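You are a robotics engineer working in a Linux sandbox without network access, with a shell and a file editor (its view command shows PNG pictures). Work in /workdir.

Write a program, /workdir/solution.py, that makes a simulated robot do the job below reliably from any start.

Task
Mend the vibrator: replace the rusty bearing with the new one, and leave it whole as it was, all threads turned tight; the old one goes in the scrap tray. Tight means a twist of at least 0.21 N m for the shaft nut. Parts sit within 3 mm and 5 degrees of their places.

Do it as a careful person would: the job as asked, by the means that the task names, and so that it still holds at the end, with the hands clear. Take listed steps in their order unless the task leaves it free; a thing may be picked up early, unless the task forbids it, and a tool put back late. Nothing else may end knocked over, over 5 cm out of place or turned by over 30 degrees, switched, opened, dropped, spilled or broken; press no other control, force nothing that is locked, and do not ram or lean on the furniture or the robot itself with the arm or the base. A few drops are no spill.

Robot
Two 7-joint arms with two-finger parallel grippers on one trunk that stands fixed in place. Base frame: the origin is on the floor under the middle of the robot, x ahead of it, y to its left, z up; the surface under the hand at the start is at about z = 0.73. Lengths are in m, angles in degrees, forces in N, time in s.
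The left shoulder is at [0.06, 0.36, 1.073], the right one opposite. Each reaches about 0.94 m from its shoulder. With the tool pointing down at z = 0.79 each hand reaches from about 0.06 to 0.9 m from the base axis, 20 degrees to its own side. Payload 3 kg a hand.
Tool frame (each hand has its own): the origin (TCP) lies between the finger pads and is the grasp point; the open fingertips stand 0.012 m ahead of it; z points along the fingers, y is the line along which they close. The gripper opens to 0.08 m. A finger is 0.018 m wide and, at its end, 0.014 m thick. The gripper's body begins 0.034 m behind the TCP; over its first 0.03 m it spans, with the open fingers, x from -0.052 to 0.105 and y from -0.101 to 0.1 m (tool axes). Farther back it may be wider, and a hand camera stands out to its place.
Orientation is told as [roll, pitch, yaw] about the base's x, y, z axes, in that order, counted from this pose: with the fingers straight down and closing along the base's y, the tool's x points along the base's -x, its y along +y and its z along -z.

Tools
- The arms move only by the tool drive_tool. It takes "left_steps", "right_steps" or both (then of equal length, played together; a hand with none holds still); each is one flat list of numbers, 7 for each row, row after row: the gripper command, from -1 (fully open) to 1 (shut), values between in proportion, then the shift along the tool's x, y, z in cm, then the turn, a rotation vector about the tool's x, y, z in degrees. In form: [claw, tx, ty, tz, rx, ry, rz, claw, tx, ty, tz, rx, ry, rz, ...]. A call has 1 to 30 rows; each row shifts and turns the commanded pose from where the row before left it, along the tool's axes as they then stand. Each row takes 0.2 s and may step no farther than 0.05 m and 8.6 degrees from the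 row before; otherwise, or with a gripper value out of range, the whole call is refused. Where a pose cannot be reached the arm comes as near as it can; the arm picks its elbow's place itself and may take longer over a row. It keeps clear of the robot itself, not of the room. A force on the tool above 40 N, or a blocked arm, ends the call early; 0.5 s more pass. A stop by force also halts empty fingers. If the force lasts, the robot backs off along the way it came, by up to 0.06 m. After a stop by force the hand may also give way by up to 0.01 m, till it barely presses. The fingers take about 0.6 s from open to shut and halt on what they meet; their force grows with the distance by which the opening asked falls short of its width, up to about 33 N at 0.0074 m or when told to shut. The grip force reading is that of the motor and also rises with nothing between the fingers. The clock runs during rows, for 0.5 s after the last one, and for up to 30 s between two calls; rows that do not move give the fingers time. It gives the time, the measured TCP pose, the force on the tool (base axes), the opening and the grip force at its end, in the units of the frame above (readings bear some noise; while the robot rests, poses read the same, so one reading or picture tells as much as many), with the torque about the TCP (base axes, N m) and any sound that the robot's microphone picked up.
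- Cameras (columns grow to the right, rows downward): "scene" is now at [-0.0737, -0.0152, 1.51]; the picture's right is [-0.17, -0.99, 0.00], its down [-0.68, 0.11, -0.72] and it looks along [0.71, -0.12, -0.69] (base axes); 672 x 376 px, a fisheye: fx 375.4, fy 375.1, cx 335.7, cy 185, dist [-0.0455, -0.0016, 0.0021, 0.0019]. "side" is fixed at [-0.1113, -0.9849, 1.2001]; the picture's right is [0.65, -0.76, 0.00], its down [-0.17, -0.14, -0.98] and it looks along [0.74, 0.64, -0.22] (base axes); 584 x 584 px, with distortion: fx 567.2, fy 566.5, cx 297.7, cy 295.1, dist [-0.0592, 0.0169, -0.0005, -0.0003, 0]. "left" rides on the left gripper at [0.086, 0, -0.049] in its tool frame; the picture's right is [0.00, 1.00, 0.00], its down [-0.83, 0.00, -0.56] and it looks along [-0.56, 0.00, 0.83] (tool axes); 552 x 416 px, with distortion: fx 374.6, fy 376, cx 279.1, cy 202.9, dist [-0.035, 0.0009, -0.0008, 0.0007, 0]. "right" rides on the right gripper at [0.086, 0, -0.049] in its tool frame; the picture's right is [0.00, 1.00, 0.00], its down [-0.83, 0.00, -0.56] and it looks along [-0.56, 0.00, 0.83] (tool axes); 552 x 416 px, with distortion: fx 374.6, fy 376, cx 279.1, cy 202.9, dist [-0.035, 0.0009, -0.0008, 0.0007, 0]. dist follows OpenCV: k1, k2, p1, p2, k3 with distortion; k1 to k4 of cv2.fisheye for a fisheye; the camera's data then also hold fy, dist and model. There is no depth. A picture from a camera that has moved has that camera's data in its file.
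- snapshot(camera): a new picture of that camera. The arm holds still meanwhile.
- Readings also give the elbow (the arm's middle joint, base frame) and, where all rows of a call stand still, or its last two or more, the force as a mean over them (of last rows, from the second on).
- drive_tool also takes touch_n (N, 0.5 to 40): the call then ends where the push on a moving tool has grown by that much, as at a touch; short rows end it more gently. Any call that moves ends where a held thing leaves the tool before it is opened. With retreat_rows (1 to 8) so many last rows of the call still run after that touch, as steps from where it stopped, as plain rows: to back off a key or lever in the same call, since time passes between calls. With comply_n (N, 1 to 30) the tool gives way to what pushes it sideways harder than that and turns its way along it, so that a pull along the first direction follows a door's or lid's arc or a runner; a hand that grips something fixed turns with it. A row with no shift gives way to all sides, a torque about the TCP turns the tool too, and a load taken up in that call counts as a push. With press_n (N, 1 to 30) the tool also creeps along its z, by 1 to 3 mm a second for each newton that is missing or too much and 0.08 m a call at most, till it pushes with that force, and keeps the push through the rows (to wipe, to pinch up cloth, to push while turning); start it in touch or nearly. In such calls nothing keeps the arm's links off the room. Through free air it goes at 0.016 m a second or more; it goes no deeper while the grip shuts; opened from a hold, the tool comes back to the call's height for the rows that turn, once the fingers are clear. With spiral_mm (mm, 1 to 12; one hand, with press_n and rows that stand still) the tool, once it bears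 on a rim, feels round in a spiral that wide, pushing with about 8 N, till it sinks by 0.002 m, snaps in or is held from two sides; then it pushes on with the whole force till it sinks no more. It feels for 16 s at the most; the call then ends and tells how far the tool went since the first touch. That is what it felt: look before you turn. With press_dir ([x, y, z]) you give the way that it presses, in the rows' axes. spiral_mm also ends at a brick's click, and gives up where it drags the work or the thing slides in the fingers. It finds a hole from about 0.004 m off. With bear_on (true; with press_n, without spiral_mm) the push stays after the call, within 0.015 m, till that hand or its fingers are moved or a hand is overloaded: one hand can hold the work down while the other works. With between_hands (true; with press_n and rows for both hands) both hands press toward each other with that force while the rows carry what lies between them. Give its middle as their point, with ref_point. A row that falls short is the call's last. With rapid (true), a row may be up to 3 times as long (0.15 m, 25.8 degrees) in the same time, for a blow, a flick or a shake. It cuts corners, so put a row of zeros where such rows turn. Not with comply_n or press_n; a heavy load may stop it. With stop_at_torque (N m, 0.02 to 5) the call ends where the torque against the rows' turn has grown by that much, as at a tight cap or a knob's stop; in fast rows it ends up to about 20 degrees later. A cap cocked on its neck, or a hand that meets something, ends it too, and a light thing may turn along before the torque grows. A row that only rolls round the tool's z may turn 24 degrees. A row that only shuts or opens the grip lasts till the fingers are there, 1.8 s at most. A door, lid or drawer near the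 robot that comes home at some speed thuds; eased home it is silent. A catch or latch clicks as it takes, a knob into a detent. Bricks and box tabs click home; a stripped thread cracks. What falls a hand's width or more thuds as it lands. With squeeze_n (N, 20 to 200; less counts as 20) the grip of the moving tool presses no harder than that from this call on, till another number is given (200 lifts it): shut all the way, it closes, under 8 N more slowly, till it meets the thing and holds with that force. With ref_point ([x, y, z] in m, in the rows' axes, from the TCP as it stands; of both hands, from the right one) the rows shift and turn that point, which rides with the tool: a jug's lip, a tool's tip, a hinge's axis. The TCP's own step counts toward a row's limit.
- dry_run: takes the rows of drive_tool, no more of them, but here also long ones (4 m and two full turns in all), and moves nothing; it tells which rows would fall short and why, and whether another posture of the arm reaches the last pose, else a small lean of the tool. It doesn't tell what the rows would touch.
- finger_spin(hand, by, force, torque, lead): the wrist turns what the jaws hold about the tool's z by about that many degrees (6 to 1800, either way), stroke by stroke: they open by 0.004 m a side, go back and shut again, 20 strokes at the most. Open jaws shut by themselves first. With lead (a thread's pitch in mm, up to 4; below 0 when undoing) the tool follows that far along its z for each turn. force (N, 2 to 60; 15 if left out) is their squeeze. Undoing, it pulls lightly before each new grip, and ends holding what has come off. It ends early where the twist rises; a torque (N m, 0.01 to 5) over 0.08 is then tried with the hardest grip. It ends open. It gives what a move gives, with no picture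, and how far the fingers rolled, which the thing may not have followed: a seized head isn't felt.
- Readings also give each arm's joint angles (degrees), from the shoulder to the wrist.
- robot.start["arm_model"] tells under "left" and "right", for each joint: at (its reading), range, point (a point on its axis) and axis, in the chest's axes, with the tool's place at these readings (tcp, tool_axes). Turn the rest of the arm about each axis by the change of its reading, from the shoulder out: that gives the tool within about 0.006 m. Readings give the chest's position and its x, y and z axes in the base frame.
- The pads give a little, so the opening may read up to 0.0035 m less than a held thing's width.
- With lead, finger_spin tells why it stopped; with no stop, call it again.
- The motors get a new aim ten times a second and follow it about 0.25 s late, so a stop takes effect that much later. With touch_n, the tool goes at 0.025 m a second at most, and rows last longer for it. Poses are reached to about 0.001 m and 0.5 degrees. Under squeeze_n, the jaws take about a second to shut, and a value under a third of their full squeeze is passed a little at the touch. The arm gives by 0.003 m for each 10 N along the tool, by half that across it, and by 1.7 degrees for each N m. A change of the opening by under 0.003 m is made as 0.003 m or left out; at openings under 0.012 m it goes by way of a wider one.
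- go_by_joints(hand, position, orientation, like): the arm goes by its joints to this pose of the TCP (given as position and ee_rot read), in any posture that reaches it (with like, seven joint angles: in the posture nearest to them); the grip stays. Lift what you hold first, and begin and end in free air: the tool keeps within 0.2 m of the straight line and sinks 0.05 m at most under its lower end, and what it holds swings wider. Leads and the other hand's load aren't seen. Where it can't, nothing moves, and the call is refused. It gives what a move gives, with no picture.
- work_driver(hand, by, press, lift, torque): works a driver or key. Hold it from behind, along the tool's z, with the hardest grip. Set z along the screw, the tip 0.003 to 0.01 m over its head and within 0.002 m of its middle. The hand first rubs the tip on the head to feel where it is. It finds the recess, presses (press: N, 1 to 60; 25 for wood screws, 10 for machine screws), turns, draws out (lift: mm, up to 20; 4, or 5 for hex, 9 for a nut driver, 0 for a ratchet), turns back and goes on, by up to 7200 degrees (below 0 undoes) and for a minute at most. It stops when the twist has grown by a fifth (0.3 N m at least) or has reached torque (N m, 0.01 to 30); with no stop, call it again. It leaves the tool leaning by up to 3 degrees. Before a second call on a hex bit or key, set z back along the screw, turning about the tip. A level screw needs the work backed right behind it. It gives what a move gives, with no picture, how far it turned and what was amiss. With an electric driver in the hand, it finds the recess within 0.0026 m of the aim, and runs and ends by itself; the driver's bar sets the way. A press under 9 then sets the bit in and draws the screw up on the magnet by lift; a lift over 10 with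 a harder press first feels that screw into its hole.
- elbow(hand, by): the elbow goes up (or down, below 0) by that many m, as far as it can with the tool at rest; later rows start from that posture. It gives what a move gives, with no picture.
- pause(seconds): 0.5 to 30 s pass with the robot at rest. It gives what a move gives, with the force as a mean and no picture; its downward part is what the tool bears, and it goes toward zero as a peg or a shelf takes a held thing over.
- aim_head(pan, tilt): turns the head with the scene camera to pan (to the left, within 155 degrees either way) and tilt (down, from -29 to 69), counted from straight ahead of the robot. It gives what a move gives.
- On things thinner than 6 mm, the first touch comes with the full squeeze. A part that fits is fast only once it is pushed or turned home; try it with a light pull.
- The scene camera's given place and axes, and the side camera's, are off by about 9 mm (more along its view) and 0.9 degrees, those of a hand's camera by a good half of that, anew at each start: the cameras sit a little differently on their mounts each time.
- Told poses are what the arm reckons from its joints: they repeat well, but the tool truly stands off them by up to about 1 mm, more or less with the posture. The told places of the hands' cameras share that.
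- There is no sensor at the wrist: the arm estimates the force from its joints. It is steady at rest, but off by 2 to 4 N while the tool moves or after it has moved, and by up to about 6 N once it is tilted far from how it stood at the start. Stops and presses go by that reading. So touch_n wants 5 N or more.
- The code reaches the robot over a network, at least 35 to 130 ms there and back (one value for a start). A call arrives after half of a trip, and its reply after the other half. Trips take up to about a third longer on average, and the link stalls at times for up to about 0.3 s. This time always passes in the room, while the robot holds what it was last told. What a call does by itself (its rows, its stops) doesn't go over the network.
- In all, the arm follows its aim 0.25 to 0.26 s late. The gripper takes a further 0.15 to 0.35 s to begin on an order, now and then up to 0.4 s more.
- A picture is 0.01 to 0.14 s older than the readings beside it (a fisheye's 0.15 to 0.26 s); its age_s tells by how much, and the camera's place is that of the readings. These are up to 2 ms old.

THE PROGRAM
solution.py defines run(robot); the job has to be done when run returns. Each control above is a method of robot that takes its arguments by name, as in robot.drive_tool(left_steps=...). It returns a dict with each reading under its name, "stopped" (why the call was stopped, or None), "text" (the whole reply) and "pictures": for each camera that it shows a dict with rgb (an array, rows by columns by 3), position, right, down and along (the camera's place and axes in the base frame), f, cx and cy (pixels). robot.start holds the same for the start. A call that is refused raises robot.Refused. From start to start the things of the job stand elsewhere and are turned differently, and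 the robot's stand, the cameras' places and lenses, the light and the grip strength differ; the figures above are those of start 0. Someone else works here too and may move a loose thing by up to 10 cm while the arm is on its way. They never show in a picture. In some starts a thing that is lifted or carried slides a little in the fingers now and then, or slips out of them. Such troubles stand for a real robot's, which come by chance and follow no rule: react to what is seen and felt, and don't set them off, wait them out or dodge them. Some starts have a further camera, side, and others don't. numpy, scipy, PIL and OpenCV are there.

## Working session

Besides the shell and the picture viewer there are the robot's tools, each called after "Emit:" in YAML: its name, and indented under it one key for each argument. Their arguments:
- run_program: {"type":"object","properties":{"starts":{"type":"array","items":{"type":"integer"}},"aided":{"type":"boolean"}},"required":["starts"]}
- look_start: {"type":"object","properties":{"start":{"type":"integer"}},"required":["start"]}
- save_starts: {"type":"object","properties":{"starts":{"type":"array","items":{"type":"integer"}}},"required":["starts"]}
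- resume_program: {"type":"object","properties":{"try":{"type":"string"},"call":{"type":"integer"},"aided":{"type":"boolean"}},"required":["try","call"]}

Start 0 reads:
time_s: 0.0
left_position: [0.504, 0.147, 1.1926]
left_ee_rot: [0.0, 0.0, 0.0]
left_wrist_force: [0.0, 0.0, 0.0]
left_moment: [0.0, 0.01, 0.0]
left_opening: 0.08
left_gripper_force: 0.0
left_joint angles: [18.3, -12.6, 6.6, 114.6, 1.5, 78.0, 24.4]
left_elbow: [0.0667, 0.348, 1.3991]
right_position: [0.5665, -0.2629, 1.1905]
right_ee_rot: [0.0, 0.0, 0.0]
right_wrist_force: [0.1, 0.0, -0.1]
right_moment: [0.0, 0.01, 0.0]
right_opening: 0.08
right_gripper_force: 0.1
right_joint angles: [5.0, -8.5, 5.4, 110.7, 0.9, 77.8, 10.1]
right_elbow: [0.094, -0.349, 1.398]
chest position: [0.0001, 0.0001, 1.0731]
chest axes: [[1.0, 0.0, 0.0], [0.0, 1.0, 0.0], [0.0, 0.0, 1.0]]
head pan, tilt: [-9.6, 43.7]
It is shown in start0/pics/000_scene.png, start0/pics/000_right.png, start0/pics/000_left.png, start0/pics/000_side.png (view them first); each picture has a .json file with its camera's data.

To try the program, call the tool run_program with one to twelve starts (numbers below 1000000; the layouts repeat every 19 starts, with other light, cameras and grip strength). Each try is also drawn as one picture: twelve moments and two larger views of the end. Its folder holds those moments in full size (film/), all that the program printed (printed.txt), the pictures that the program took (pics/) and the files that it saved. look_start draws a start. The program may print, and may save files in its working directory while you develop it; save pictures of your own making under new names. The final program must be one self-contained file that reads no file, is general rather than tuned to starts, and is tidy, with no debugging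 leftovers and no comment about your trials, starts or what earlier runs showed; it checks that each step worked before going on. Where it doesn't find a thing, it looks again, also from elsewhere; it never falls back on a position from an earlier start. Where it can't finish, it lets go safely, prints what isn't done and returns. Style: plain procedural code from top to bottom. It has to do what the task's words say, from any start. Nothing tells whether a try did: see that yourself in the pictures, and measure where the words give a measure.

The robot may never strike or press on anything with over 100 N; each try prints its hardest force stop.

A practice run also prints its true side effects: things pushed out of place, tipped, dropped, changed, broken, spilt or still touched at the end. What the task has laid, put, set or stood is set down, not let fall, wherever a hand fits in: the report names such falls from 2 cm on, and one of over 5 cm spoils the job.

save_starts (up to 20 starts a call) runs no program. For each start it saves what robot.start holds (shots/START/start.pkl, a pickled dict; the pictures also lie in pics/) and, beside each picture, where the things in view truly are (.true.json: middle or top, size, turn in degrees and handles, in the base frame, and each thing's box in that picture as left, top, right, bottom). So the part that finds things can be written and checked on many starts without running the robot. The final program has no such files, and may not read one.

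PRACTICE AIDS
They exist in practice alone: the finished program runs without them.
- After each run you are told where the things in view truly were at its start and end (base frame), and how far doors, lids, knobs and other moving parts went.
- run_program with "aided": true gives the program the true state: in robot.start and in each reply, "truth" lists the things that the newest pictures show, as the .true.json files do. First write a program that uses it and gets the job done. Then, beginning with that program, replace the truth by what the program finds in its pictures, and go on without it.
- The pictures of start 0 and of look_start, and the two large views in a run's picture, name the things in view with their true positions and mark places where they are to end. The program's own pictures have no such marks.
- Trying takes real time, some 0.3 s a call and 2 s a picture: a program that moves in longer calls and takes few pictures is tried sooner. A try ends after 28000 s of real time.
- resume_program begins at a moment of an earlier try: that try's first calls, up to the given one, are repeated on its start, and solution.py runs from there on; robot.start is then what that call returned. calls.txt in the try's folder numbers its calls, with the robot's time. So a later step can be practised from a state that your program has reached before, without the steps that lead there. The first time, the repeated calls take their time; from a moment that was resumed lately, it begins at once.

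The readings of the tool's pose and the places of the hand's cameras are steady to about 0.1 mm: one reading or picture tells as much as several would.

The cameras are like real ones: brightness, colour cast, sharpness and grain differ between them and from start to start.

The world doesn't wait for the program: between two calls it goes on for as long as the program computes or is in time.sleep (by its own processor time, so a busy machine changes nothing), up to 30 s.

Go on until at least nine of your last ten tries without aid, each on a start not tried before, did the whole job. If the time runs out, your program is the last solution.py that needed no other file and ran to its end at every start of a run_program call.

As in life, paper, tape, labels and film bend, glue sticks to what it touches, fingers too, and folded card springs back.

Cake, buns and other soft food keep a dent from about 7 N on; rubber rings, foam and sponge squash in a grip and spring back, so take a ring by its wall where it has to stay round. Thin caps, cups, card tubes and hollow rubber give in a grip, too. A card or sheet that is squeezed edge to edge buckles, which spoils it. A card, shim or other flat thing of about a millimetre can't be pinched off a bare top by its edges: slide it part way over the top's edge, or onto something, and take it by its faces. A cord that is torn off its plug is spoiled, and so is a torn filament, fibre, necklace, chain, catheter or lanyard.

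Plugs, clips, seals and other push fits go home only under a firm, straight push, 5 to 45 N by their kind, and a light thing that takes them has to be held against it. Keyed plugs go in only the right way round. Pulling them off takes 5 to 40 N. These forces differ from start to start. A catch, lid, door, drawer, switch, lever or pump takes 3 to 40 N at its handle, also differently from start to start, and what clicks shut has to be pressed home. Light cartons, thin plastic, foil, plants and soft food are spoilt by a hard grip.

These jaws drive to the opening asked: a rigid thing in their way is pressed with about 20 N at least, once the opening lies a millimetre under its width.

```bash
cd /workdir; ls -laR . | head -50; cat start0/pics/*.json
```

```text
.:
total 16
drwxr-xr-x  4 agent agent 4096 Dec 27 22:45 .
drwxr-xr-x 22 root  root  4096 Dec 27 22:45 ..
drwxr-xr-x  2 agent agent 4096 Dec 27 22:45 pics
drwxr-xr-x  3 agent agent 4096 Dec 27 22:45 start0

./pics:
total 8
drwxr-xr-x 2 agent agent 4096 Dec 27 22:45 .
drwxr-xr-x 4 agent agent 4096 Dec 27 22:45 ..

./start0:
total 12
drwxr-xr-x 3 agent agent 4096 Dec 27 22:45 .
drwxr-xr-x 4 agent agent 4096 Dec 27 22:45 ..
drwxr-xr-x 2 agent agent 4096 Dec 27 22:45 pics

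./start0/pics:
total 1368
drwxr-xr-x 2 agent agent   4096 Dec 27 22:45 .
drwxr-xr-x 3 agent agent   4096 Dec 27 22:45 ..
-rw-r--r-- 1 agent agent    273 Jan  1  1970 000_left.json
-rw-r--r-- 1 agent agent 317451 Jan  1  1970 000_left.png
-rw-r--r-- 1 agent agent    271 Jan  1  1970 000_right.json
-rw-r--r-- 1 agent agent 309361 Jan  1  1970 000_right.png
-rw-r--r-- 1 agent agent    276 Jan  1  1970 000_scene.json
-rw-r--r-- 1 agent agent 323259 Jan  1  1970 000_scene.png
-rw-r--r-- 1 agent agent    280 Jan  1  1970 000_side.json
-rw-r--r-- 1 agent agent 420291 Jan  1  1970 000_side.png
{"position": [0.4174, 0.1475, 1.2419], "right": [0.0003, 1.0, 0.0014], "down": [0.8275, -0.0011, 0.5614], "along": [0.5614, 0.0009, -0.8275], "f": 374.6, "cx": 279.1, "cy": 202.9, "fy": 376.0, "dist": [-0.035, 0.0009, -0.0008, 0.0007, 0], "model": "radial", "age_s": 0.073}{"position": [0.481, -0.263, 1.2394], "right": [-0.0005, 1.0, 0.0015], "down": [0.8271, -0.0004, 0.562], "along": [0.562, 0.0016, -0.8271], "f": 374.6, "cx": 279.1, "cy": 202.9, "fy": 376.0, "dist": [-0.035, 0.0009, -0.0008, 0.0007, 0], "model": "radial", "age_s": 0.073}{"position": [-0.0737, -0.0152, 1.51], "right": [-0.1663, -0.9861, 0.0], "down": [-0.6816, 0.1149, -0.7227], "along": [0.7126, -0.1202, -0.6912], "f": 375.4, "cx": 335.7, "cy": 185.0, "fy": 375.1, "dist": [-0.0455, -0.0016, 0.0021, 0.0019], "model": "fisheye", "age_s": 0.215}{"position": [-0.1113, -0.9849, 1.2001], "right": [0.6525, -0.7578, 0.0], "down": [-0.1681, -0.1447, -0.9751], "along": [0.7389, 0.6362, -0.2218], "f": 567.2, "cx": 297.7, "cy": 295.1, "fy": 566.5, "dist": [-0.0592, 0.0169, -0.0005, -0.0003, 0], "model": "radial", "age_s": 0.077}
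```

View /workdir/start0/pics/000_scene.png

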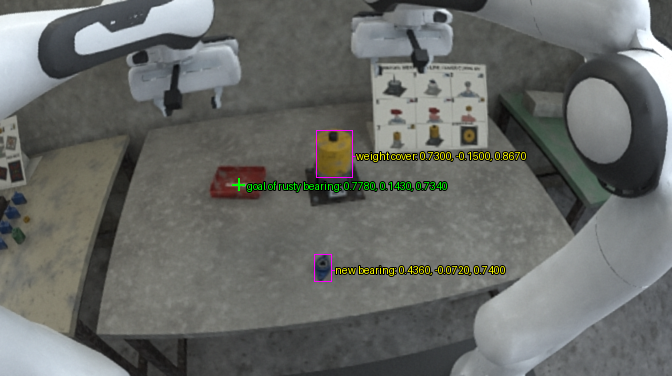

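View /workdir/start0/pics/000_right.png

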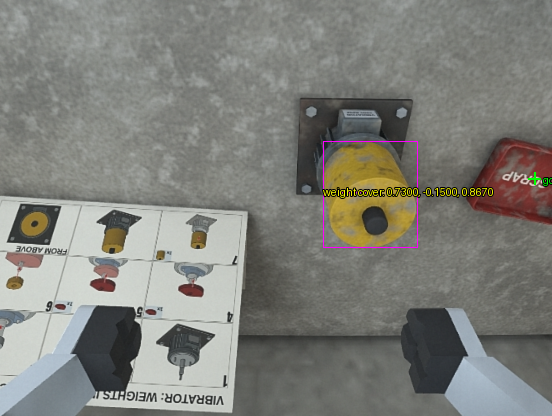

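View /workdir/start0/pics/000_left.png

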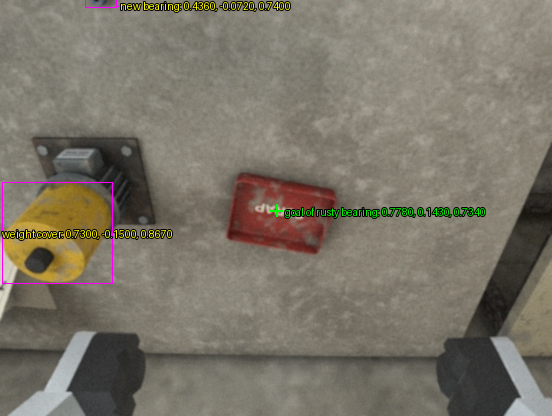

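View /workdir/start0/pics/000_side.png

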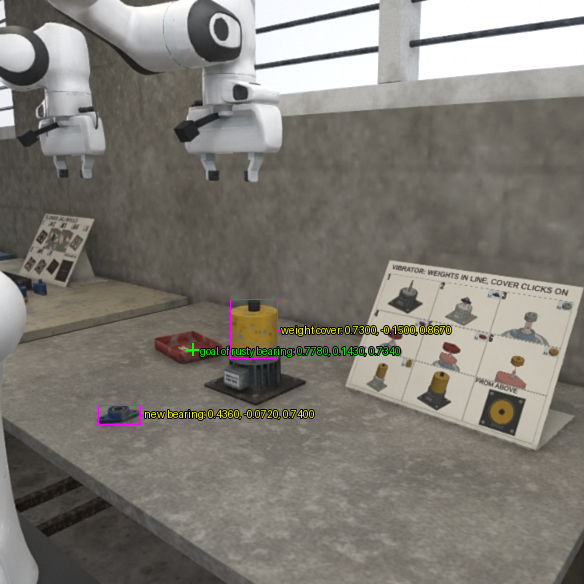

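Emit:
save_starts:
  starts: [0,1,2,3,4,5,6,7,8,9,10,11,12,13,14,15,16,17,18]

```text
shots/0: start.pkl, pics/000_scene.true.json, pics/000_right.true.json, pics/000_left.true.json, pics/000_side.true.json
shots/1: start.pkl, pics/000_scene.true.json, pics/000_right.true.json, pics/000_left.true.json, pics/000_side.true.json
shots/2: start.pkl, pics/000_scene.true.json, pics/000_right.true.json, pics/000_left.true.json, pics/000_side.true.json
shots/3: start.pkl, pics/000_scene.true.json, pics/000_right.true.json, pics/000_left.true.json, pics/000_side.true.json
shots/4: start.pkl, pics/000_scene.true.json, pics/000_right.true.json, pics/000_left.true.json, pics/000_side.true.json
shots/5: start.pkl, pics/000_scene.true.json, pics/000_right.true.json, pics/000_left.true.json, pics/000_side.true.json
shots/6: start.pkl, pics/000_scene.true.json, pics/000_right.true.json, pics/000_left.true.json, pics/000_side.true.json
shots/7: start.pkl, pics/000_scene.true.json, pics/000_right.true.json, pics/000_left.true.json, pics/000_side.true.json
shots/8: start.pkl, pics/000_scene.true.json, pics/000_right.true.json, pics/000_left.true.json, pics/000_side.true.json
shots/9: start.pkl, pics/000_scene.true.json, pics/000_right.true.json, pics/000_left.true.json, pics/000_side.true.json
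shots/10: start.pkl, pics/000_scene.true.json, pics/000_right.true.json, pics/000_left.true.json, pics/000_side.true.json
shots/11: start.pkl, pics/000_scene.true.json, pics/000_right.true.json, pics/000_left.true.json, pics/000_side.true.json
shots/12: start.pkl, pics/000_scene.true.json, pics/000_right.true.json, pics/000_left.true.json, pics/000_side.true.json
shots/13: start.pkl, pics/000_scene.true.json, pics/000_right.true.json, pics/000_left.true.json, pics/000_side.true.json
shots/14: start.pkl, pics/000_scene.true.json, pics/000_right.true.json, pics/000_left.true.json, pics/000_side.true.json
shots/15: start.pkl, pics/000_scene.true.json, pics/000_right.true.json, pics/000_left.true.json, pics/000_side.true.json
shots/16: start.pkl, pics/000_scene.true.json, pics/000_right.true.json, pics/000_left.true.json, pics/000_side.true.json
shots/17: start.pkl, pics/000_scene.true.json, pics/000_right.true.json, pics/000_left.true.json, pics/000_side.true.json
shots/18: start.pkl, pics/000_scene.true.json, pics/000_right.true.json, pics/000_left.true.json, pics/000_side.true.json
```

```bash
cd /workdir; python -c "
from PIL import Image
im=Image.open('start0/pics/000_side.png').crop((335,250,584,460)).resize((1245,1050),Image.LANCZOS); im.save('/tmp/a.png')
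im=Image.open('start0/pics/000_right.png').crop((0,190,260,416)).rotate(180).resize((1300,1130),Image.LANCZOS); im.save('/tmp/b.png')
"; nproc; free -g; python -V; pip list 2>/dev/null
```

```text
2
               total        used        free      shared  buff/cache   available
Mem:               3           0           3           0           0           3
Swap:              0           0           0
Python 3.13.15
```

View /tmp/a.png

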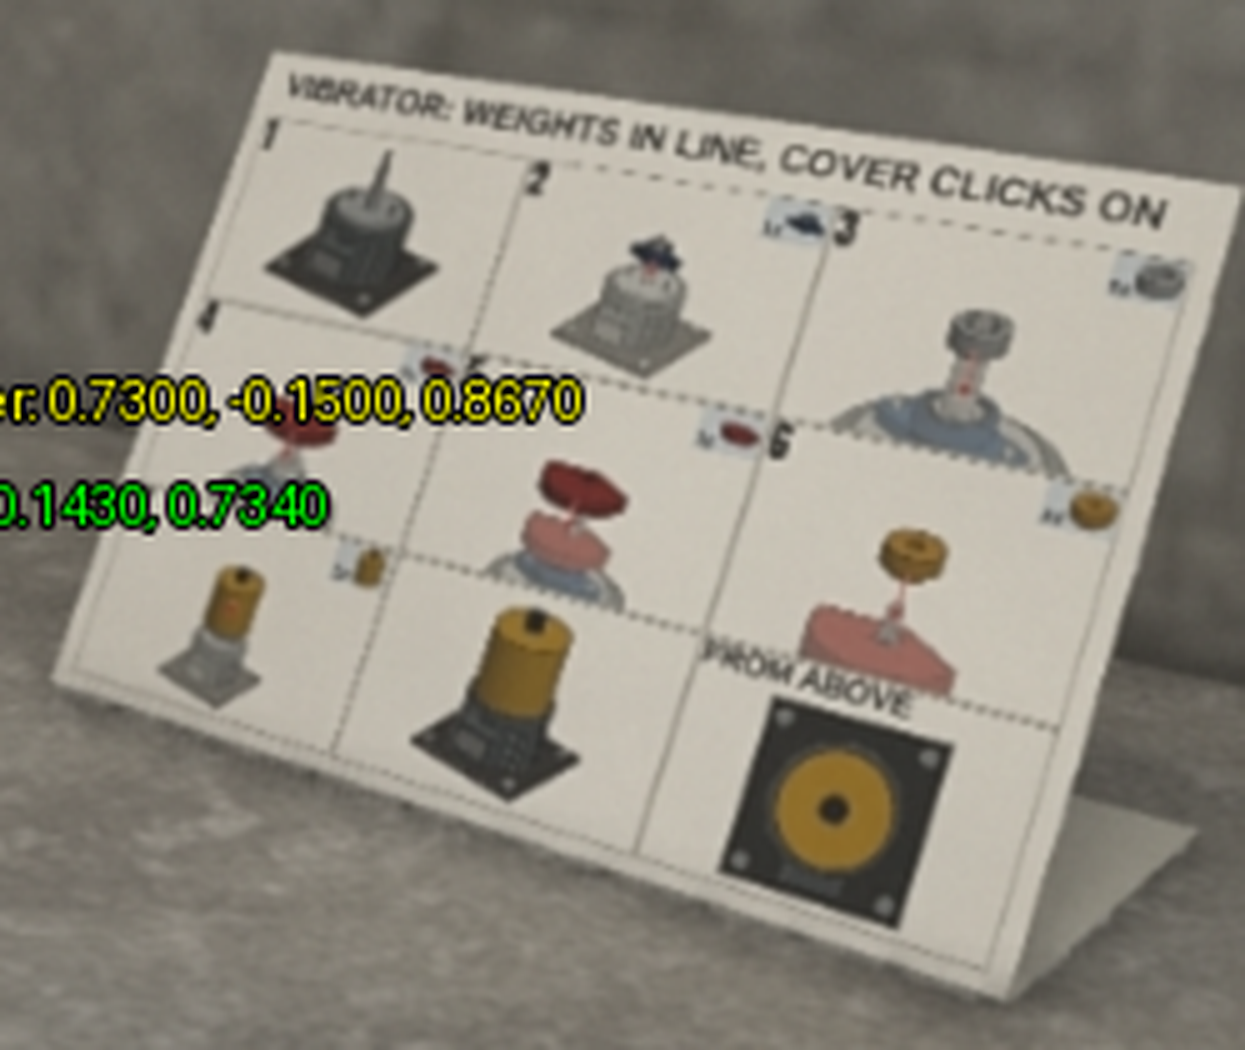

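View /tmp/b.png

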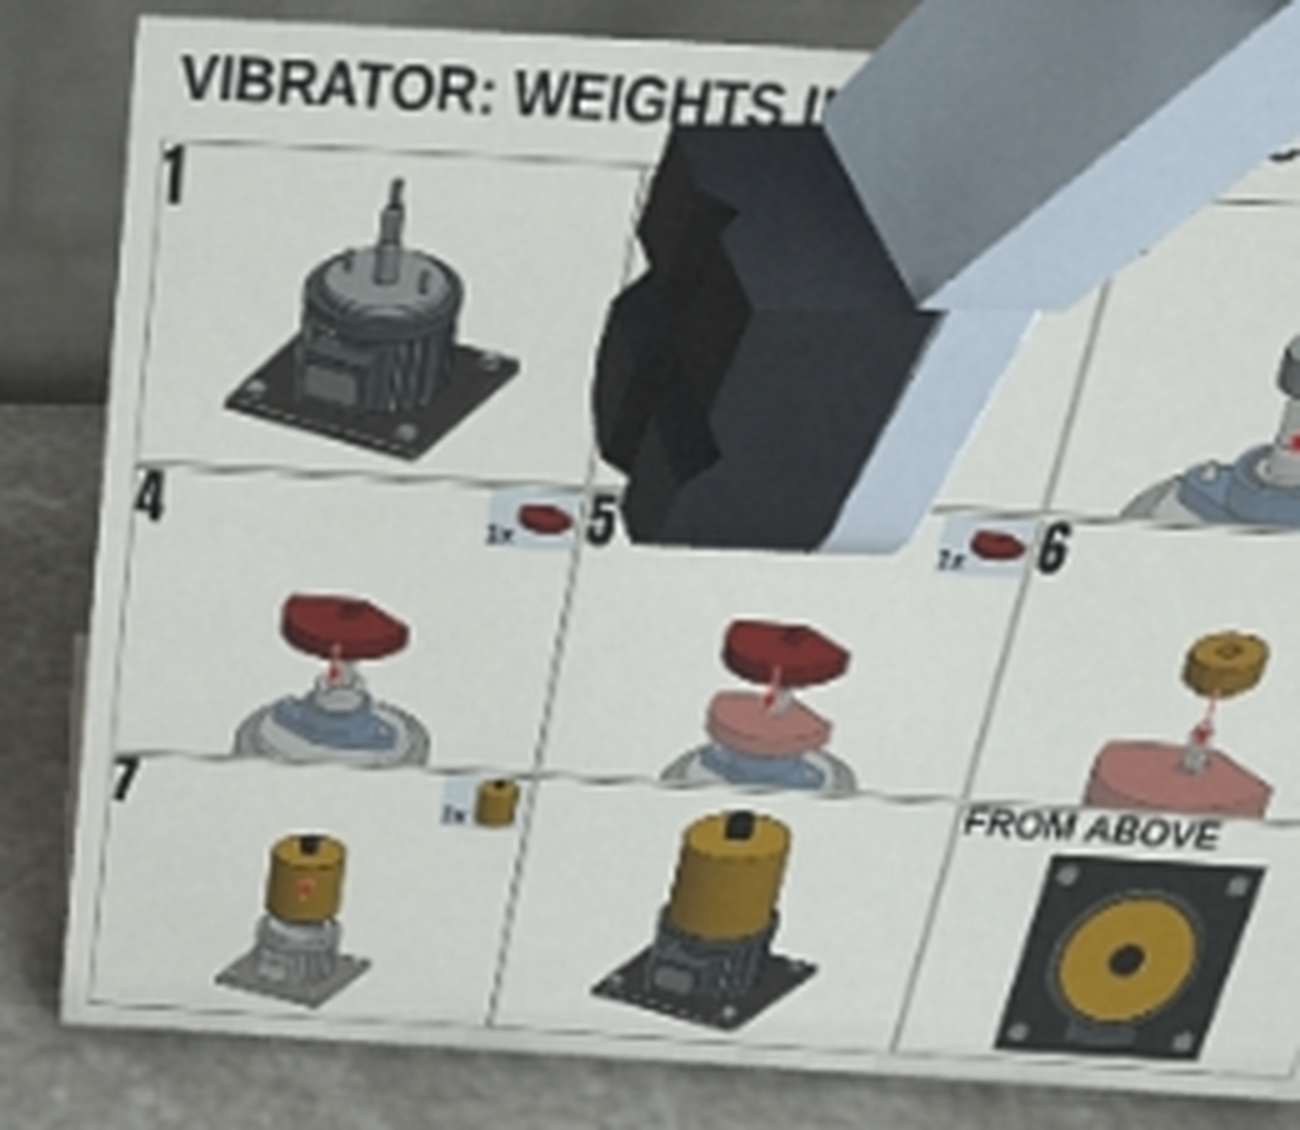

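```bash
cd /workdir; ls shots/0 shots/0/pics; cat shots/0/pics/000_scene.true.json; echo; python -c "
import pickle,numpy as np
np.set_printoptions(precision=4,suppress=True)
d=pickle.load(open('shots/0/start.pkl','rb'))
for k,v in d.items():
    if k=='pictures':
        for c,p in v.items(): print(c,{a:(b if a!='rgb' else b.shape) for a,b in p.items()})
    else: print(k,':',v)
import scipy,cv2,PIL;print(scipy.__version__,cv2.__version__,np.__version__)
"
```

```text
shots/0:
pics
start.pkl

shots/0/pics:
000_left.json
000_left.png
000_left.true.json
000_right.json
000_right.png
000_right.true.json
000_scene.json
000_scene.png
000_scene.true.json
000_side.json
000_side.png
000_side.true.json
{"time_s": 0.0, "things": [{"name": "new bearing", "centre": [0.436, -0.072, 0.74], "size": [0.08, 0.042, 0.02], "yaw": -19.0, "tilt": 0, "foot_top_z": [0.73, 0.75], "box": [314, 254, 331, 281]}, {"name": "weight cover", "centre": [0.73, -0.15, 0.867], "size": [0.102, 0.102, 0.113], "yaw": -90.0, "tilt": 0, "foot_top_z": [0.81, 0.923], "box": [316, 130, 352, 177]}, {"name": "scrap tray", "top": [0.778, 0.143, 0.734], "size": [0.148, 0.108], "yaw": -102.0}]}
stopped : None
text : time_s: 0.0
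left_position: [0.504, 0.147, 1.1926]
left_ee_rot: [0.0, 0.0, 0.0]
left_wrist_force: [0.0, 0.0, 0.0]
left_moment: [0.0, 0.01, 0.0]
left_opening: 0.08
left_gripper_force: 0.0
left_joint angles: [18.3, -12.6, 6.6, 114.6, 1.5, 78.0, 24.4]
left_elbow: [0.0667, 0.348, 1.3991]
right_position: [0.5665, -0.2629, 1.1905]
right_ee_rot: [0.0, 0.0, 0.0]
right_wrist_force: [0.1, 0.0, -0.1]
right_moment: [0.0, 0.01, 0.0]
right_opening: 0.08
right_gripper_force: 0.1
right_joint angles: [5.0, -8.5, 5.4, 110.7, 0.9, 77.8, 10.1]
right_elbow: [0.094, -0.349, 1.398]
chest position: [0.0001, 0.0001, 1.0731]
chest axes: [[1.0, 0.0, 0.0], [0.0, 1.0, 0.0], [0.0, 0.0, 1.0]]
head pan, tilt: [-9.6, 43.7]
time_s : 0.0
left_position : [0.504, 0.147, 1.1926]
left_ee_rot : [0.0, 0.0, 0.0]
left_wrist_force : [0.0, 0.0, 0.0]
left_moment : [0.0, 0.01, 0.0]
left_opening : 0.08
left_gripper_force : 0.0
left_joint angles : [18.3, -12.6, 6.6, 114.6, 1.5, 78.0, 24.4]
left_elbow : [0.0667, 0.348, 1.3991]
right_position : [0.5665, -0.2629, 1.1905]
right_ee_rot : [0.0, 0.0, 0.0]
right_wrist_force : [0.1, 0.0, -0.1]
right_moment : [0.0, 0.01, 0.0]
right_opening : 0.08
right_gripper_force : 0.1
right_joint angles : [5.0, -8.5, 5.4, 110.7, 0.9, 77.8, 10.1]
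right_elbow : [0.094, -0.349, 1.398]
chest position : [0.0001, 0.0001, 1.0731]
chest axes : [[1.0, 0.0, 0.0], [0.0, 1.0, 0.0], [0.0, 0.0, 1.0]]
head pan, tilt : [-9.6, 43.7]
scene {'position': array([-0.0737, -0.0152,  1.51  ]), 'right': array([-0.1663, -0.9861,  0.    ]), 'down': array([-0.6816,  0.1149, -0.7227]), 'along': array([ 0.7126, -0.1202, -0.6912]), 'f': 375.4, 'cx': 335.7, 'cy': 185.0, 'fy': 375.1, 'dist': array([-0.0455, -0.0016,  0.0021,  0.0019]), 'model': 'fisheye', 'age_s': 0.215, 'rgb': (376, 672, 3)}
right {'position': array([ 0.481 , -0.263 ,  1.2394]), 'right': array([-0.0005,  1.    ,  0.0015]), 'down': array([ 0.8271, -0.0004,  0.562 ]), 'along': array([ 0.562 ,  0.0016, -0.8271]), 'f': 374.6, 'cx': 279.1, 'cy': 202.9, 'fy': 376.0, 'dist': array([-0.035 ,  0.0009, -0.0008,  0.0007,  0.    ]), 'model': 'radial', 'age_s': 0.073, 'rgb': (416, 552, 3)}
left {'position': array([0.4174, 0.1475, 1.2419]), 'right': array([0.0003, 1.    , 0.0014]), 'down': array([ 0.8275, -0.0011,  0.5614]), 'along': array([ 0.5614,  0.0009, -0.8275]), 'f': 374.6, 'cx': 279.1, 'cy': 202.9, 'fy': 376.0, 'dist': array([-0.035 ,  0.0009, -0.0008,  0.0007,  0.    ]), 'model': 'radial', 'age_s': 0.073, 'rgb': (416, 552, 3)}
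side {'position': array([-0.1113, -0.9849,  1.2001]), 'right': array([ 0.6525, -0.7578,  0.    ]), 'down': array([-0.1681, -0.1447, -0.9751]), 'along': array([ 0.7389,  0.6362, -0.2218]), 'f': 567.2, 'cx': 297.7, 'cy': 295.1, 'fy': 566.5, 'dist': array([-0.0592,  0.0169, -0.0005, -0.0003,  0.    ]), 'model': 'radial', 'age_s': 0.077, 'rgb': (584, 584, 3)}
arm_model : {'left': {'at': [18.33, -12.65, 6.56, 114.64, 1.47, 77.96, 24.44], 'range': [[-164.0, 164.0], [-99.0, 99.0], [-164.0, 164.0], [6.0, 174.0], [-164.0, 164.0], [-33.0, 179.0], [-209.0, 119.0]], 'point': [[0.06, 0.36, 0.0], [0.06, 0.36, 0.0], [-0.0057, 0.3818, 0.3083], [0.0673, 0.3477, 0.3263], [0.424, 0.1833, 0.3266], [0.424, 0.1833, 0.3266], [0.5041, 0.1469, 0.2196]], 'axis': [[0.0, 0.0, -1.0], [0.3146, 0.9492, 0.0], [0.2078, -0.0689, -0.9757], [0.4183, 0.908, 0.025], [-0.8904, 0.4044, 0.2091], [0.4135, 0.9105, -0.0001], [0.0005, -0.0001, 1.0]], 'slides': [False, False, False, False, False, False, False], 'tcp': [0.504, 0.147, 0.1196], 'tool_axes': [[-1.0, -0.0003, 0.0005], [-0.0003, 1.0, 0.0001], [-0.0005, 0.0001, -1.0]]}, 'right': {'at': [4.97, -8.53, 5.45, 110.66, 0.86, 77.84, 10.13], 'range': [[-164.0, 164.0], [-99.0, 99.0], [-164.0, 164.0], [6.0, 174.0], [-164.0, 164.0], [-33.0, 179.0], [-209.0, 119.0]], 'point': [[0.06, -0.36, 0.0], [0.06, -0.36, 0.0], [0.0133, -0.3641, 0.3125], [0.0935, -0.3492, 0.3247], [0.4799, -0.2786, 0.3244], [0.4799, -0.2786, 0.3244], [0.5665, -0.263, 0.2174]], 'axis': [[0.0, 0.0, 1.0], [-0.0867, 0.9962, 0.0], [-0.1478, -0.0129, 0.9889], [-0.1798, 0.9836, -0.0141], [0.9622, 0.1729, -0.2107], [-0.1767, 0.9843, 0.0006], [-0.0001, 0.0006, -1.0]], 'slides': [False, False, False, False, False, False, False], 'tcp': [0.5665, -0.2629, 0.1174], 'tool_axes': [[-1.0, -0.0008, 0.0001], [-0.0008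, 1.0, 0.0006], [-0.0001, 0.0006, -1.0]]}}
1.16.1 4.12.0 2.3.5
```

```bash
cd /workdir; cat > /tmp/m.py <<'E'
import pickle,json,numpy as np
from PIL import Image
W=Image.new('RGB',(672*3,376*4))
for s in range(19):
    d=pickle.load(open(f'shots/{s}/start.pkl','rb'))
    T={}
    for c in d['pictures']:
        for t in json.load(open(f'shots/{s}/pics/000_{c}.true.json'))['things']:
            T[t['name']]=t
    print(s,list(d['pictures']),d['left_position'],d['right_position'],d['head pan, tilt'],d['chest position'])
    for n,t in T.items(): print('    ',n,{k:v for k,v in t.items() if k not in('name','box')})
for k,rng in enumerate([range(0,9),range(9,19)]):
    W=Image.new('RGB',(672*3,376*(3 if k==0 else 4)))
    for i,s in enumerate(rng):
        d=pickle.load(open(f'shots/{s}/start.pkl','rb'))
        W.paste(Image.fromarray(d['pictures']['scene']['rgb']),(672*(i%3),376*(i//3)))
    W.save(f'/tmp/sc{k}.png')
E
python /tmp/m.py
```

```text
0 ['scene', 'right', 'left', 'side'] [0.504, 0.147, 1.1926] [0.5665, -0.2629, 1.1905] [-9.6, 43.7] [0.0001, 0.0001, 1.0731]
     new bearing {'centre': [0.436, -0.072, 0.74], 'size': [0.08, 0.042, 0.02], 'yaw': -19.0, 'tilt': 0, 'foot_top_z': [0.73, 0.75]}
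     weight cover {'centre': [0.73, -0.15, 0.867], 'size': [0.102, 0.102, 0.113], 'yaw': -90.0, 'tilt': 0, 'foot_top_z': [0.81, 0.923]}
     scrap tray {'top': [0.778, 0.143, 0.734], 'size': [0.148, 0.108], 'yaw': -102.0}
1 ['scene', 'right', 'left', 'side'] [0.5015, 0.349, 1.2066] [0.5866, -0.2117, 1.129] [-10.8, 40.8] [-0.0001, 0.0001, 1.0729]
     new bearing {'centre': [0.78, 0.12, 0.74], 'size': [0.08, 0.042, 0.02], 'yaw': 162.0, 'tilt': 0, 'foot_top_z': [0.73, 0.75]}
     weight cover {'centre': [0.73, 0.0, 0.867], 'size': [0.102, 0.102, 0.113], 'yaw': -90.0, 'tilt': 0, 'foot_top_z': [0.81, 0.923]}
     scrap tray {'top': [0.753, 0.285, 0.734], 'size': [0.148, 0.108], 'yaw': -86.0}
2 ['scene', 'right', 'left', 'side'] [0.4949, 0.2488, 1.1673] [0.4763, -0.2407, 1.1415] [0.8, 47.7] [-0.0, 0.0001, 1.0729]
     new bearing {'centre': [0.627, 0.072, 0.74], 'size': [0.08, 0.042, 0.02], 'yaw': 32.0, 'tilt': 0, 'foot_top_z': [0.73, 0.75]}
     weight cover {'centre': [0.78, -0.1, 0.867], 'size': [0.102, 0.102, 0.113], 'yaw': -90.0, 'tilt': 0, 'foot_top_z': [0.81, 0.923]}
     scrap tray {'top': [0.827, 0.173, 0.734], 'size': [0.148, 0.108], 'yaw': -60.0}
3 ['scene', 'right', 'left', 'side'] [0.5106, 0.2904, 1.1813] [0.5001, -0.1796, 1.2049] [26.8, 24.1] [-0.0001, 0.0, 1.0729]
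     new bearing {'centre': [0.567, 0.204, 0.74], 'size': [0.08, 0.042, 0.02], 'yaw': -171.0, 'tilt': 0, 'foot_top_z': [0.73, 0.75]}
     weight cover {'centre': [0.68, -0.05, 0.867], 'size': [0.102, 0.102, 0.113], 'yaw': -90.0, 'tilt': 0, 'foot_top_z': [0.81, 0.923]}
     scrap tray {'top': [0.725, 0.236, 0.734], 'size': [0.148, 0.108], 'yaw': -51.0}
4 ['scene', 'right', 'left', 'side'] [0.5953, 0.2987, 1.1509] [0.5208, -0.1606, 1.1521] [19.9, 53.1] [0.0001, -0.0001, 1.0728]
     new bearing {'centre': [0.586, 0.316, 0.74], 'size': [0.08, 0.042, 0.02], 'yaw': 173.0, 'tilt': 0, 'foot_top_z': [0.73, 0.75]}
     weight cover {'centre': [0.68, 0.0, 0.867], 'size': [0.102, 0.102, 0.113], 'yaw': -90.0, 'tilt': 0, 'foot_top_z': [0.81, 0.923]}
     scrap tray {'top': [0.922, 0.176, 0.734], 'size': [0.148, 0.108], 'yaw': -68.0}
5 ['scene', 'right', 'left', 'side'] [0.5446, 0.1832, 1.1122] [0.5343, -0.3512, 1.1615] [-23.8, 48.4] [-0.0, 0.0001, 1.0728]
     new bearing {'centre': [0.58, -0.027, 0.74], 'size': [0.08, 0.042, 0.02], 'yaw': 153.0, 'tilt': 0, 'foot_top_z': [0.73, 0.75]}
     weight cover {'centre': [0.68, -0.2, 0.867], 'size': [0.102, 0.102, 0.113], 'yaw': -90.0, 'tilt': 0, 'foot_top_z': [0.81, 0.923]}
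     scrap tray {'centre': [0.765, 0.1, 0.745], 'size': [0.16, 0.12, 0.03], 'yaw': -102.0, 'tilt': 0, 'foot_top_z': [0.73, 0.76]}
6 ['scene', 'right', 'left', 'side'] [0.5802, 0.264, 1.1843] [0.463, -0.2213, 1.1736] [-26.3, 39.6] [0.0002, 0.0001, 1.0732]
     new bearing {'centre': [0.553, 0.088, 0.74], 'size': [0.08, 0.042, 0.02], 'yaw': -109.0, 'tilt': 0, 'foot_top_z': [0.73, 0.75]}
     weight cover {'centre': [0.68, -0.1, 0.867], 'size': [0.102, 0.102, 0.113], 'yaw': -90.0, 'tilt': 0, 'foot_top_z': [0.81, 0.923]}
     scrap tray {'top': [0.917, 0.103, 0.734], 'size': [0.148, 0.108], 'yaw': -51.0}
7 ['scene', 'right', 'left', 'side'] [0.4987, 0.2286, 1.1881] [0.5, -0.244, 1.1754] [22.3, 46.8] [-0.0, -0.0001, 1.073]
     new bearing {'centre': [0.594, -0.046, 0.74], 'size': [0.08, 0.042, 0.02], 'yaw': 163.0, 'tilt': 0, 'foot_top_z': [0.73, 0.75]}
     weight cover {'centre': [0.78, -0.1, 0.867], 'size': [0.102, 0.102, 0.113], 'yaw': -90.0, 'tilt': 0, 'foot_top_z': [0.81, 0.923]}
     scrap tray {'top': [0.726, 0.136, 0.734], 'size': [0.148, 0.108], 'yaw': -43.0}
8 ['scene', 'right', 'left', 'side'] [0.5577, 0.2339, 1.1019] [0.5606, -0.2995, 1.1324] [3.3, 36.7] [-0.0001, 0.0001, 1.073]
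     new bearing {'centre': [0.528, 0.04, 0.74], 'size': [0.08, 0.042, 0.02], 'yaw': 17.0, 'tilt': 0, 'foot_top_z': [0.73, 0.75]}
     weight cover {'centre': [0.68, -0.1, 0.867], 'size': [0.102, 0.102, 0.113], 'yaw': -90.0, 'tilt': 0, 'foot_top_z': [0.81, 0.923]}
     scrap tray {'top': [0.842, 0.034, 0.734], 'size': [0.148, 0.108], 'yaw': -70.0}
9 ['scene', 'right', 'left', 'side'] [0.6066, 0.2437, 1.1179] [0.5657, -0.2246, 1.1958] [1.2, 47.7] [0.0002, 0.0, 1.073]
     new bearing {'centre': [0.472, 0.048, 0.74], 'size': [0.08, 0.042, 0.02], 'yaw': 107.0, 'tilt': 0, 'foot_top_z': [0.73, 0.75]}
     weight cover {'centre': [0.68, -0.05, 0.867], 'size': [0.102, 0.102, 0.113], 'yaw': -90.0, 'tilt': 0, 'foot_top_z': [0.81, 0.923]}
     scrap tray {'centre': [0.75, 0.217, 0.745], 'size': [0.16, 0.12, 0.03], 'yaw': -65.0, 'tilt': 0, 'foot_top_z': [0.73, 0.76]}
10 ['scene', 'right', 'left', 'side'] [0.6128, 0.2926, 1.1531] [0.5614, -0.2345, 1.1421] [28.3, 21.6] [-0.0, 0.0001, 1.073]
     new bearing {'centre': [0.689, 0.102, 0.74], 'size': [0.08, 0.042, 0.02], 'yaw': 103.0, 'tilt': 0, 'foot_top_z': [0.73, 0.75]}
     weight cover {'centre': [0.68, -0.05, 0.867], 'size': [0.102, 0.102, 0.113], 'yaw': -90.0, 'tilt': 0, 'foot_top_z': [0.81, 0.923]}
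     scrap tray {'top': [0.835, 0.18, 0.734], 'size': [0.148, 0.108], 'yaw': -73.0}
11 ['scene', 'right', 'left', 'side'] [0.4887, 0.2104, 1.1222] [0.5176, -0.3024, 1.1905] [-0.5, 46.1] [-0.0001, -0.0, 1.0732]
     new bearing {'centre': [0.611, 0.043, 0.74], 'size': [0.08, 0.042, 0.02], 'yaw': 107.0, 'tilt': 0, 'foot_top_z': [0.73, 0.75]}
     weight cover {'centre': [0.68, -0.15, 0.867], 'size': [0.102, 0.102, 0.113], 'yaw': -90.0, 'tilt': 0, 'foot_top_z': [0.81, 0.923]}
     scrap tray {'top': [0.822, 0.12, 0.734], 'size': [0.148, 0.108], 'yaw': -110.0}
12 ['scene', 'right', 'left', 'side'] [0.4998, 0.3223, 1.1415] [0.664, -0.1583, 1.1815] [4.9, 50.4] [-0.0002, 0.0, 1.0731]
     new bearing {'centre': [0.619, 0.141, 0.74], 'size': [0.08, 0.042, 0.02], 'yaw': -24.0, 'tilt': 0, 'foot_top_z': [0.73, 0.75]}
     weight cover {'centre': [0.73, 0.0, 0.867], 'size': [0.102, 0.102, 0.113], 'yaw': -90.0, 'tilt': 0, 'foot_top_z': [0.81, 0.923]}
     scrap tray {'top': [0.903, 0.249, 0.734], 'size': [0.148, 0.108], 'yaw': -109.0}
13 ['scene', 'right', 'left', 'side'] [0.569, 0.1794, 1.147] [0.53, -0.2997, 1.1729] [-0.1, 46.0] [-0.0002, -0.0, 1.073]
     new bearing {'centre': [0.526, -0.157, 0.74], 'size': [0.08, 0.042, 0.02], 'yaw': 171.0, 'tilt': 0, 'foot_top_z': [0.73, 0.75]}
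     weight cover {'centre': [0.68, -0.1, 0.867], 'size': [0.102, 0.102, 0.113], 'yaw': -90.0, 'tilt': 0, 'foot_top_z': [0.81, 0.923]}
     scrap tray {'top': [0.756, 0.135, 0.734], 'size': [0.148, 0.108], 'yaw': 8.0}
14 ['scene', 'right', 'left', 'side'] [0.5299, 0.209, 1.1074] [0.4332, -0.2832, 1.1495] [-11.0, 48.0] [0.0001, 0.0, 1.073]
     new bearing {'centre': [0.626, 0.087, 0.74], 'size': [0.08, 0.042, 0.02], 'yaw': -18.0, 'tilt': 0, 'foot_top_z': [0.73, 0.75]}
     weight cover {'centre': [0.73, -0.15, 0.867], 'size': [0.102, 0.102, 0.113], 'yaw': -90.0, 'tilt': 0, 'foot_top_z': [0.81, 0.923]}
     scrap tray {'top': [0.78, 0.068, 0.734], 'size': [0.148, 0.108], 'yaw': -89.0}
15 ['scene', 'right', 'left', 'side'] [0.554, 0.1368, 1.1677] [0.5956, -0.3509, 1.1886] [-6.4, 45.7] [0.0001, 0.0001, 1.073]
     new bearing {'centre': [0.602, -0.069, 0.74], 'size': [0.08, 0.042, 0.02], 'yaw': 98.0, 'tilt': 0, 'foot_top_z': [0.73, 0.75]}
     weight cover {'centre': [0.68, -0.2, 0.867], 'size': [0.102, 0.102, 0.113], 'yaw': -90.0, 'tilt': 0, 'foot_top_z': [0.81, 0.923]}
     scrap tray {'top': [0.772, 0.102, 0.734], 'size': [0.148, 0.108], 'yaw': -66.0}
16 ['scene', 'right', 'left', 'side'] [0.6269, 0.2921, 1.1259] [0.6131, -0.3335, 1.182] [3.2, 49.0] [0.0, -0.0001, 1.073]
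     new bearing {'centre': [0.463, 0.017, 0.74], 'size': [0.08, 0.042, 0.02], 'yaw': -23.0, 'tilt': 0, 'foot_top_z': [0.73, 0.75]}
     weight cover {'centre': [0.68, -0.1, 0.867], 'size': [0.102, 0.102, 0.113], 'yaw': -90.0, 'tilt': 0, 'foot_top_z': [0.81, 0.923]}
     scrap tray {'top': [0.801, 0.123, 0.734], 'size': [0.148, 0.108], 'yaw': 85.0}
17 ['scene', 'right', 'left', 'side'] [0.4993, 0.3448, 1.1267] [0.5852, -0.1038, 1.1162] [12.4, 41.8] [0.0, 0.0, 1.0729]
     new bearing {'centre': [0.549, 0.228, 0.74], 'size': [0.08, 0.042, 0.02], 'yaw': 84.0, 'tilt': 0, 'foot_top_z': [0.73, 0.75]}
     weight cover {'centre': [0.68, 0.1, 0.867], 'size': [0.102, 0.102, 0.113], 'yaw': -90.0, 'tilt': 0, 'foot_top_z': [0.81, 0.923]}
     scrap tray {'top': [0.94, 0.226, 0.734], 'size': [0.148, 0.108], 'yaw': -87.0}
     leaflet {'centre': [0.879, -0.207, 0.863], 'size': [0.42, 0.193, 0.265], 'yaw': -74.0, 'tilt': 0, 'foot_top_z': [0.73, 0.995]}
18 ['scene', 'right', 'left', 'side'] [0.5694, 0.1973, 1.1992] [0.5702, -0.2979, 1.1273] [-3.3, 47.0] [-0.0001, 0.0004, 1.0731]
     new bearing {'centre': [0.55, 0.001, 0.74], 'size': [0.08, 0.042, 0.02], 'yaw': 73.0, 'tilt': 0, 'foot_top_z': [0.73, 0.75]}
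     weight cover {'centre': [0.68, -0.05, 0.867], 'size': [0.102, 0.102, 0.113], 'yaw': -90.0, 'tilt': 0, 'foot_top_z': [0.81, 0.923]}
     scrap tray {'top': [0.753, 0.132, 0.734], 'size': [0.148, 0.108], 'yaw': -23.0}
```

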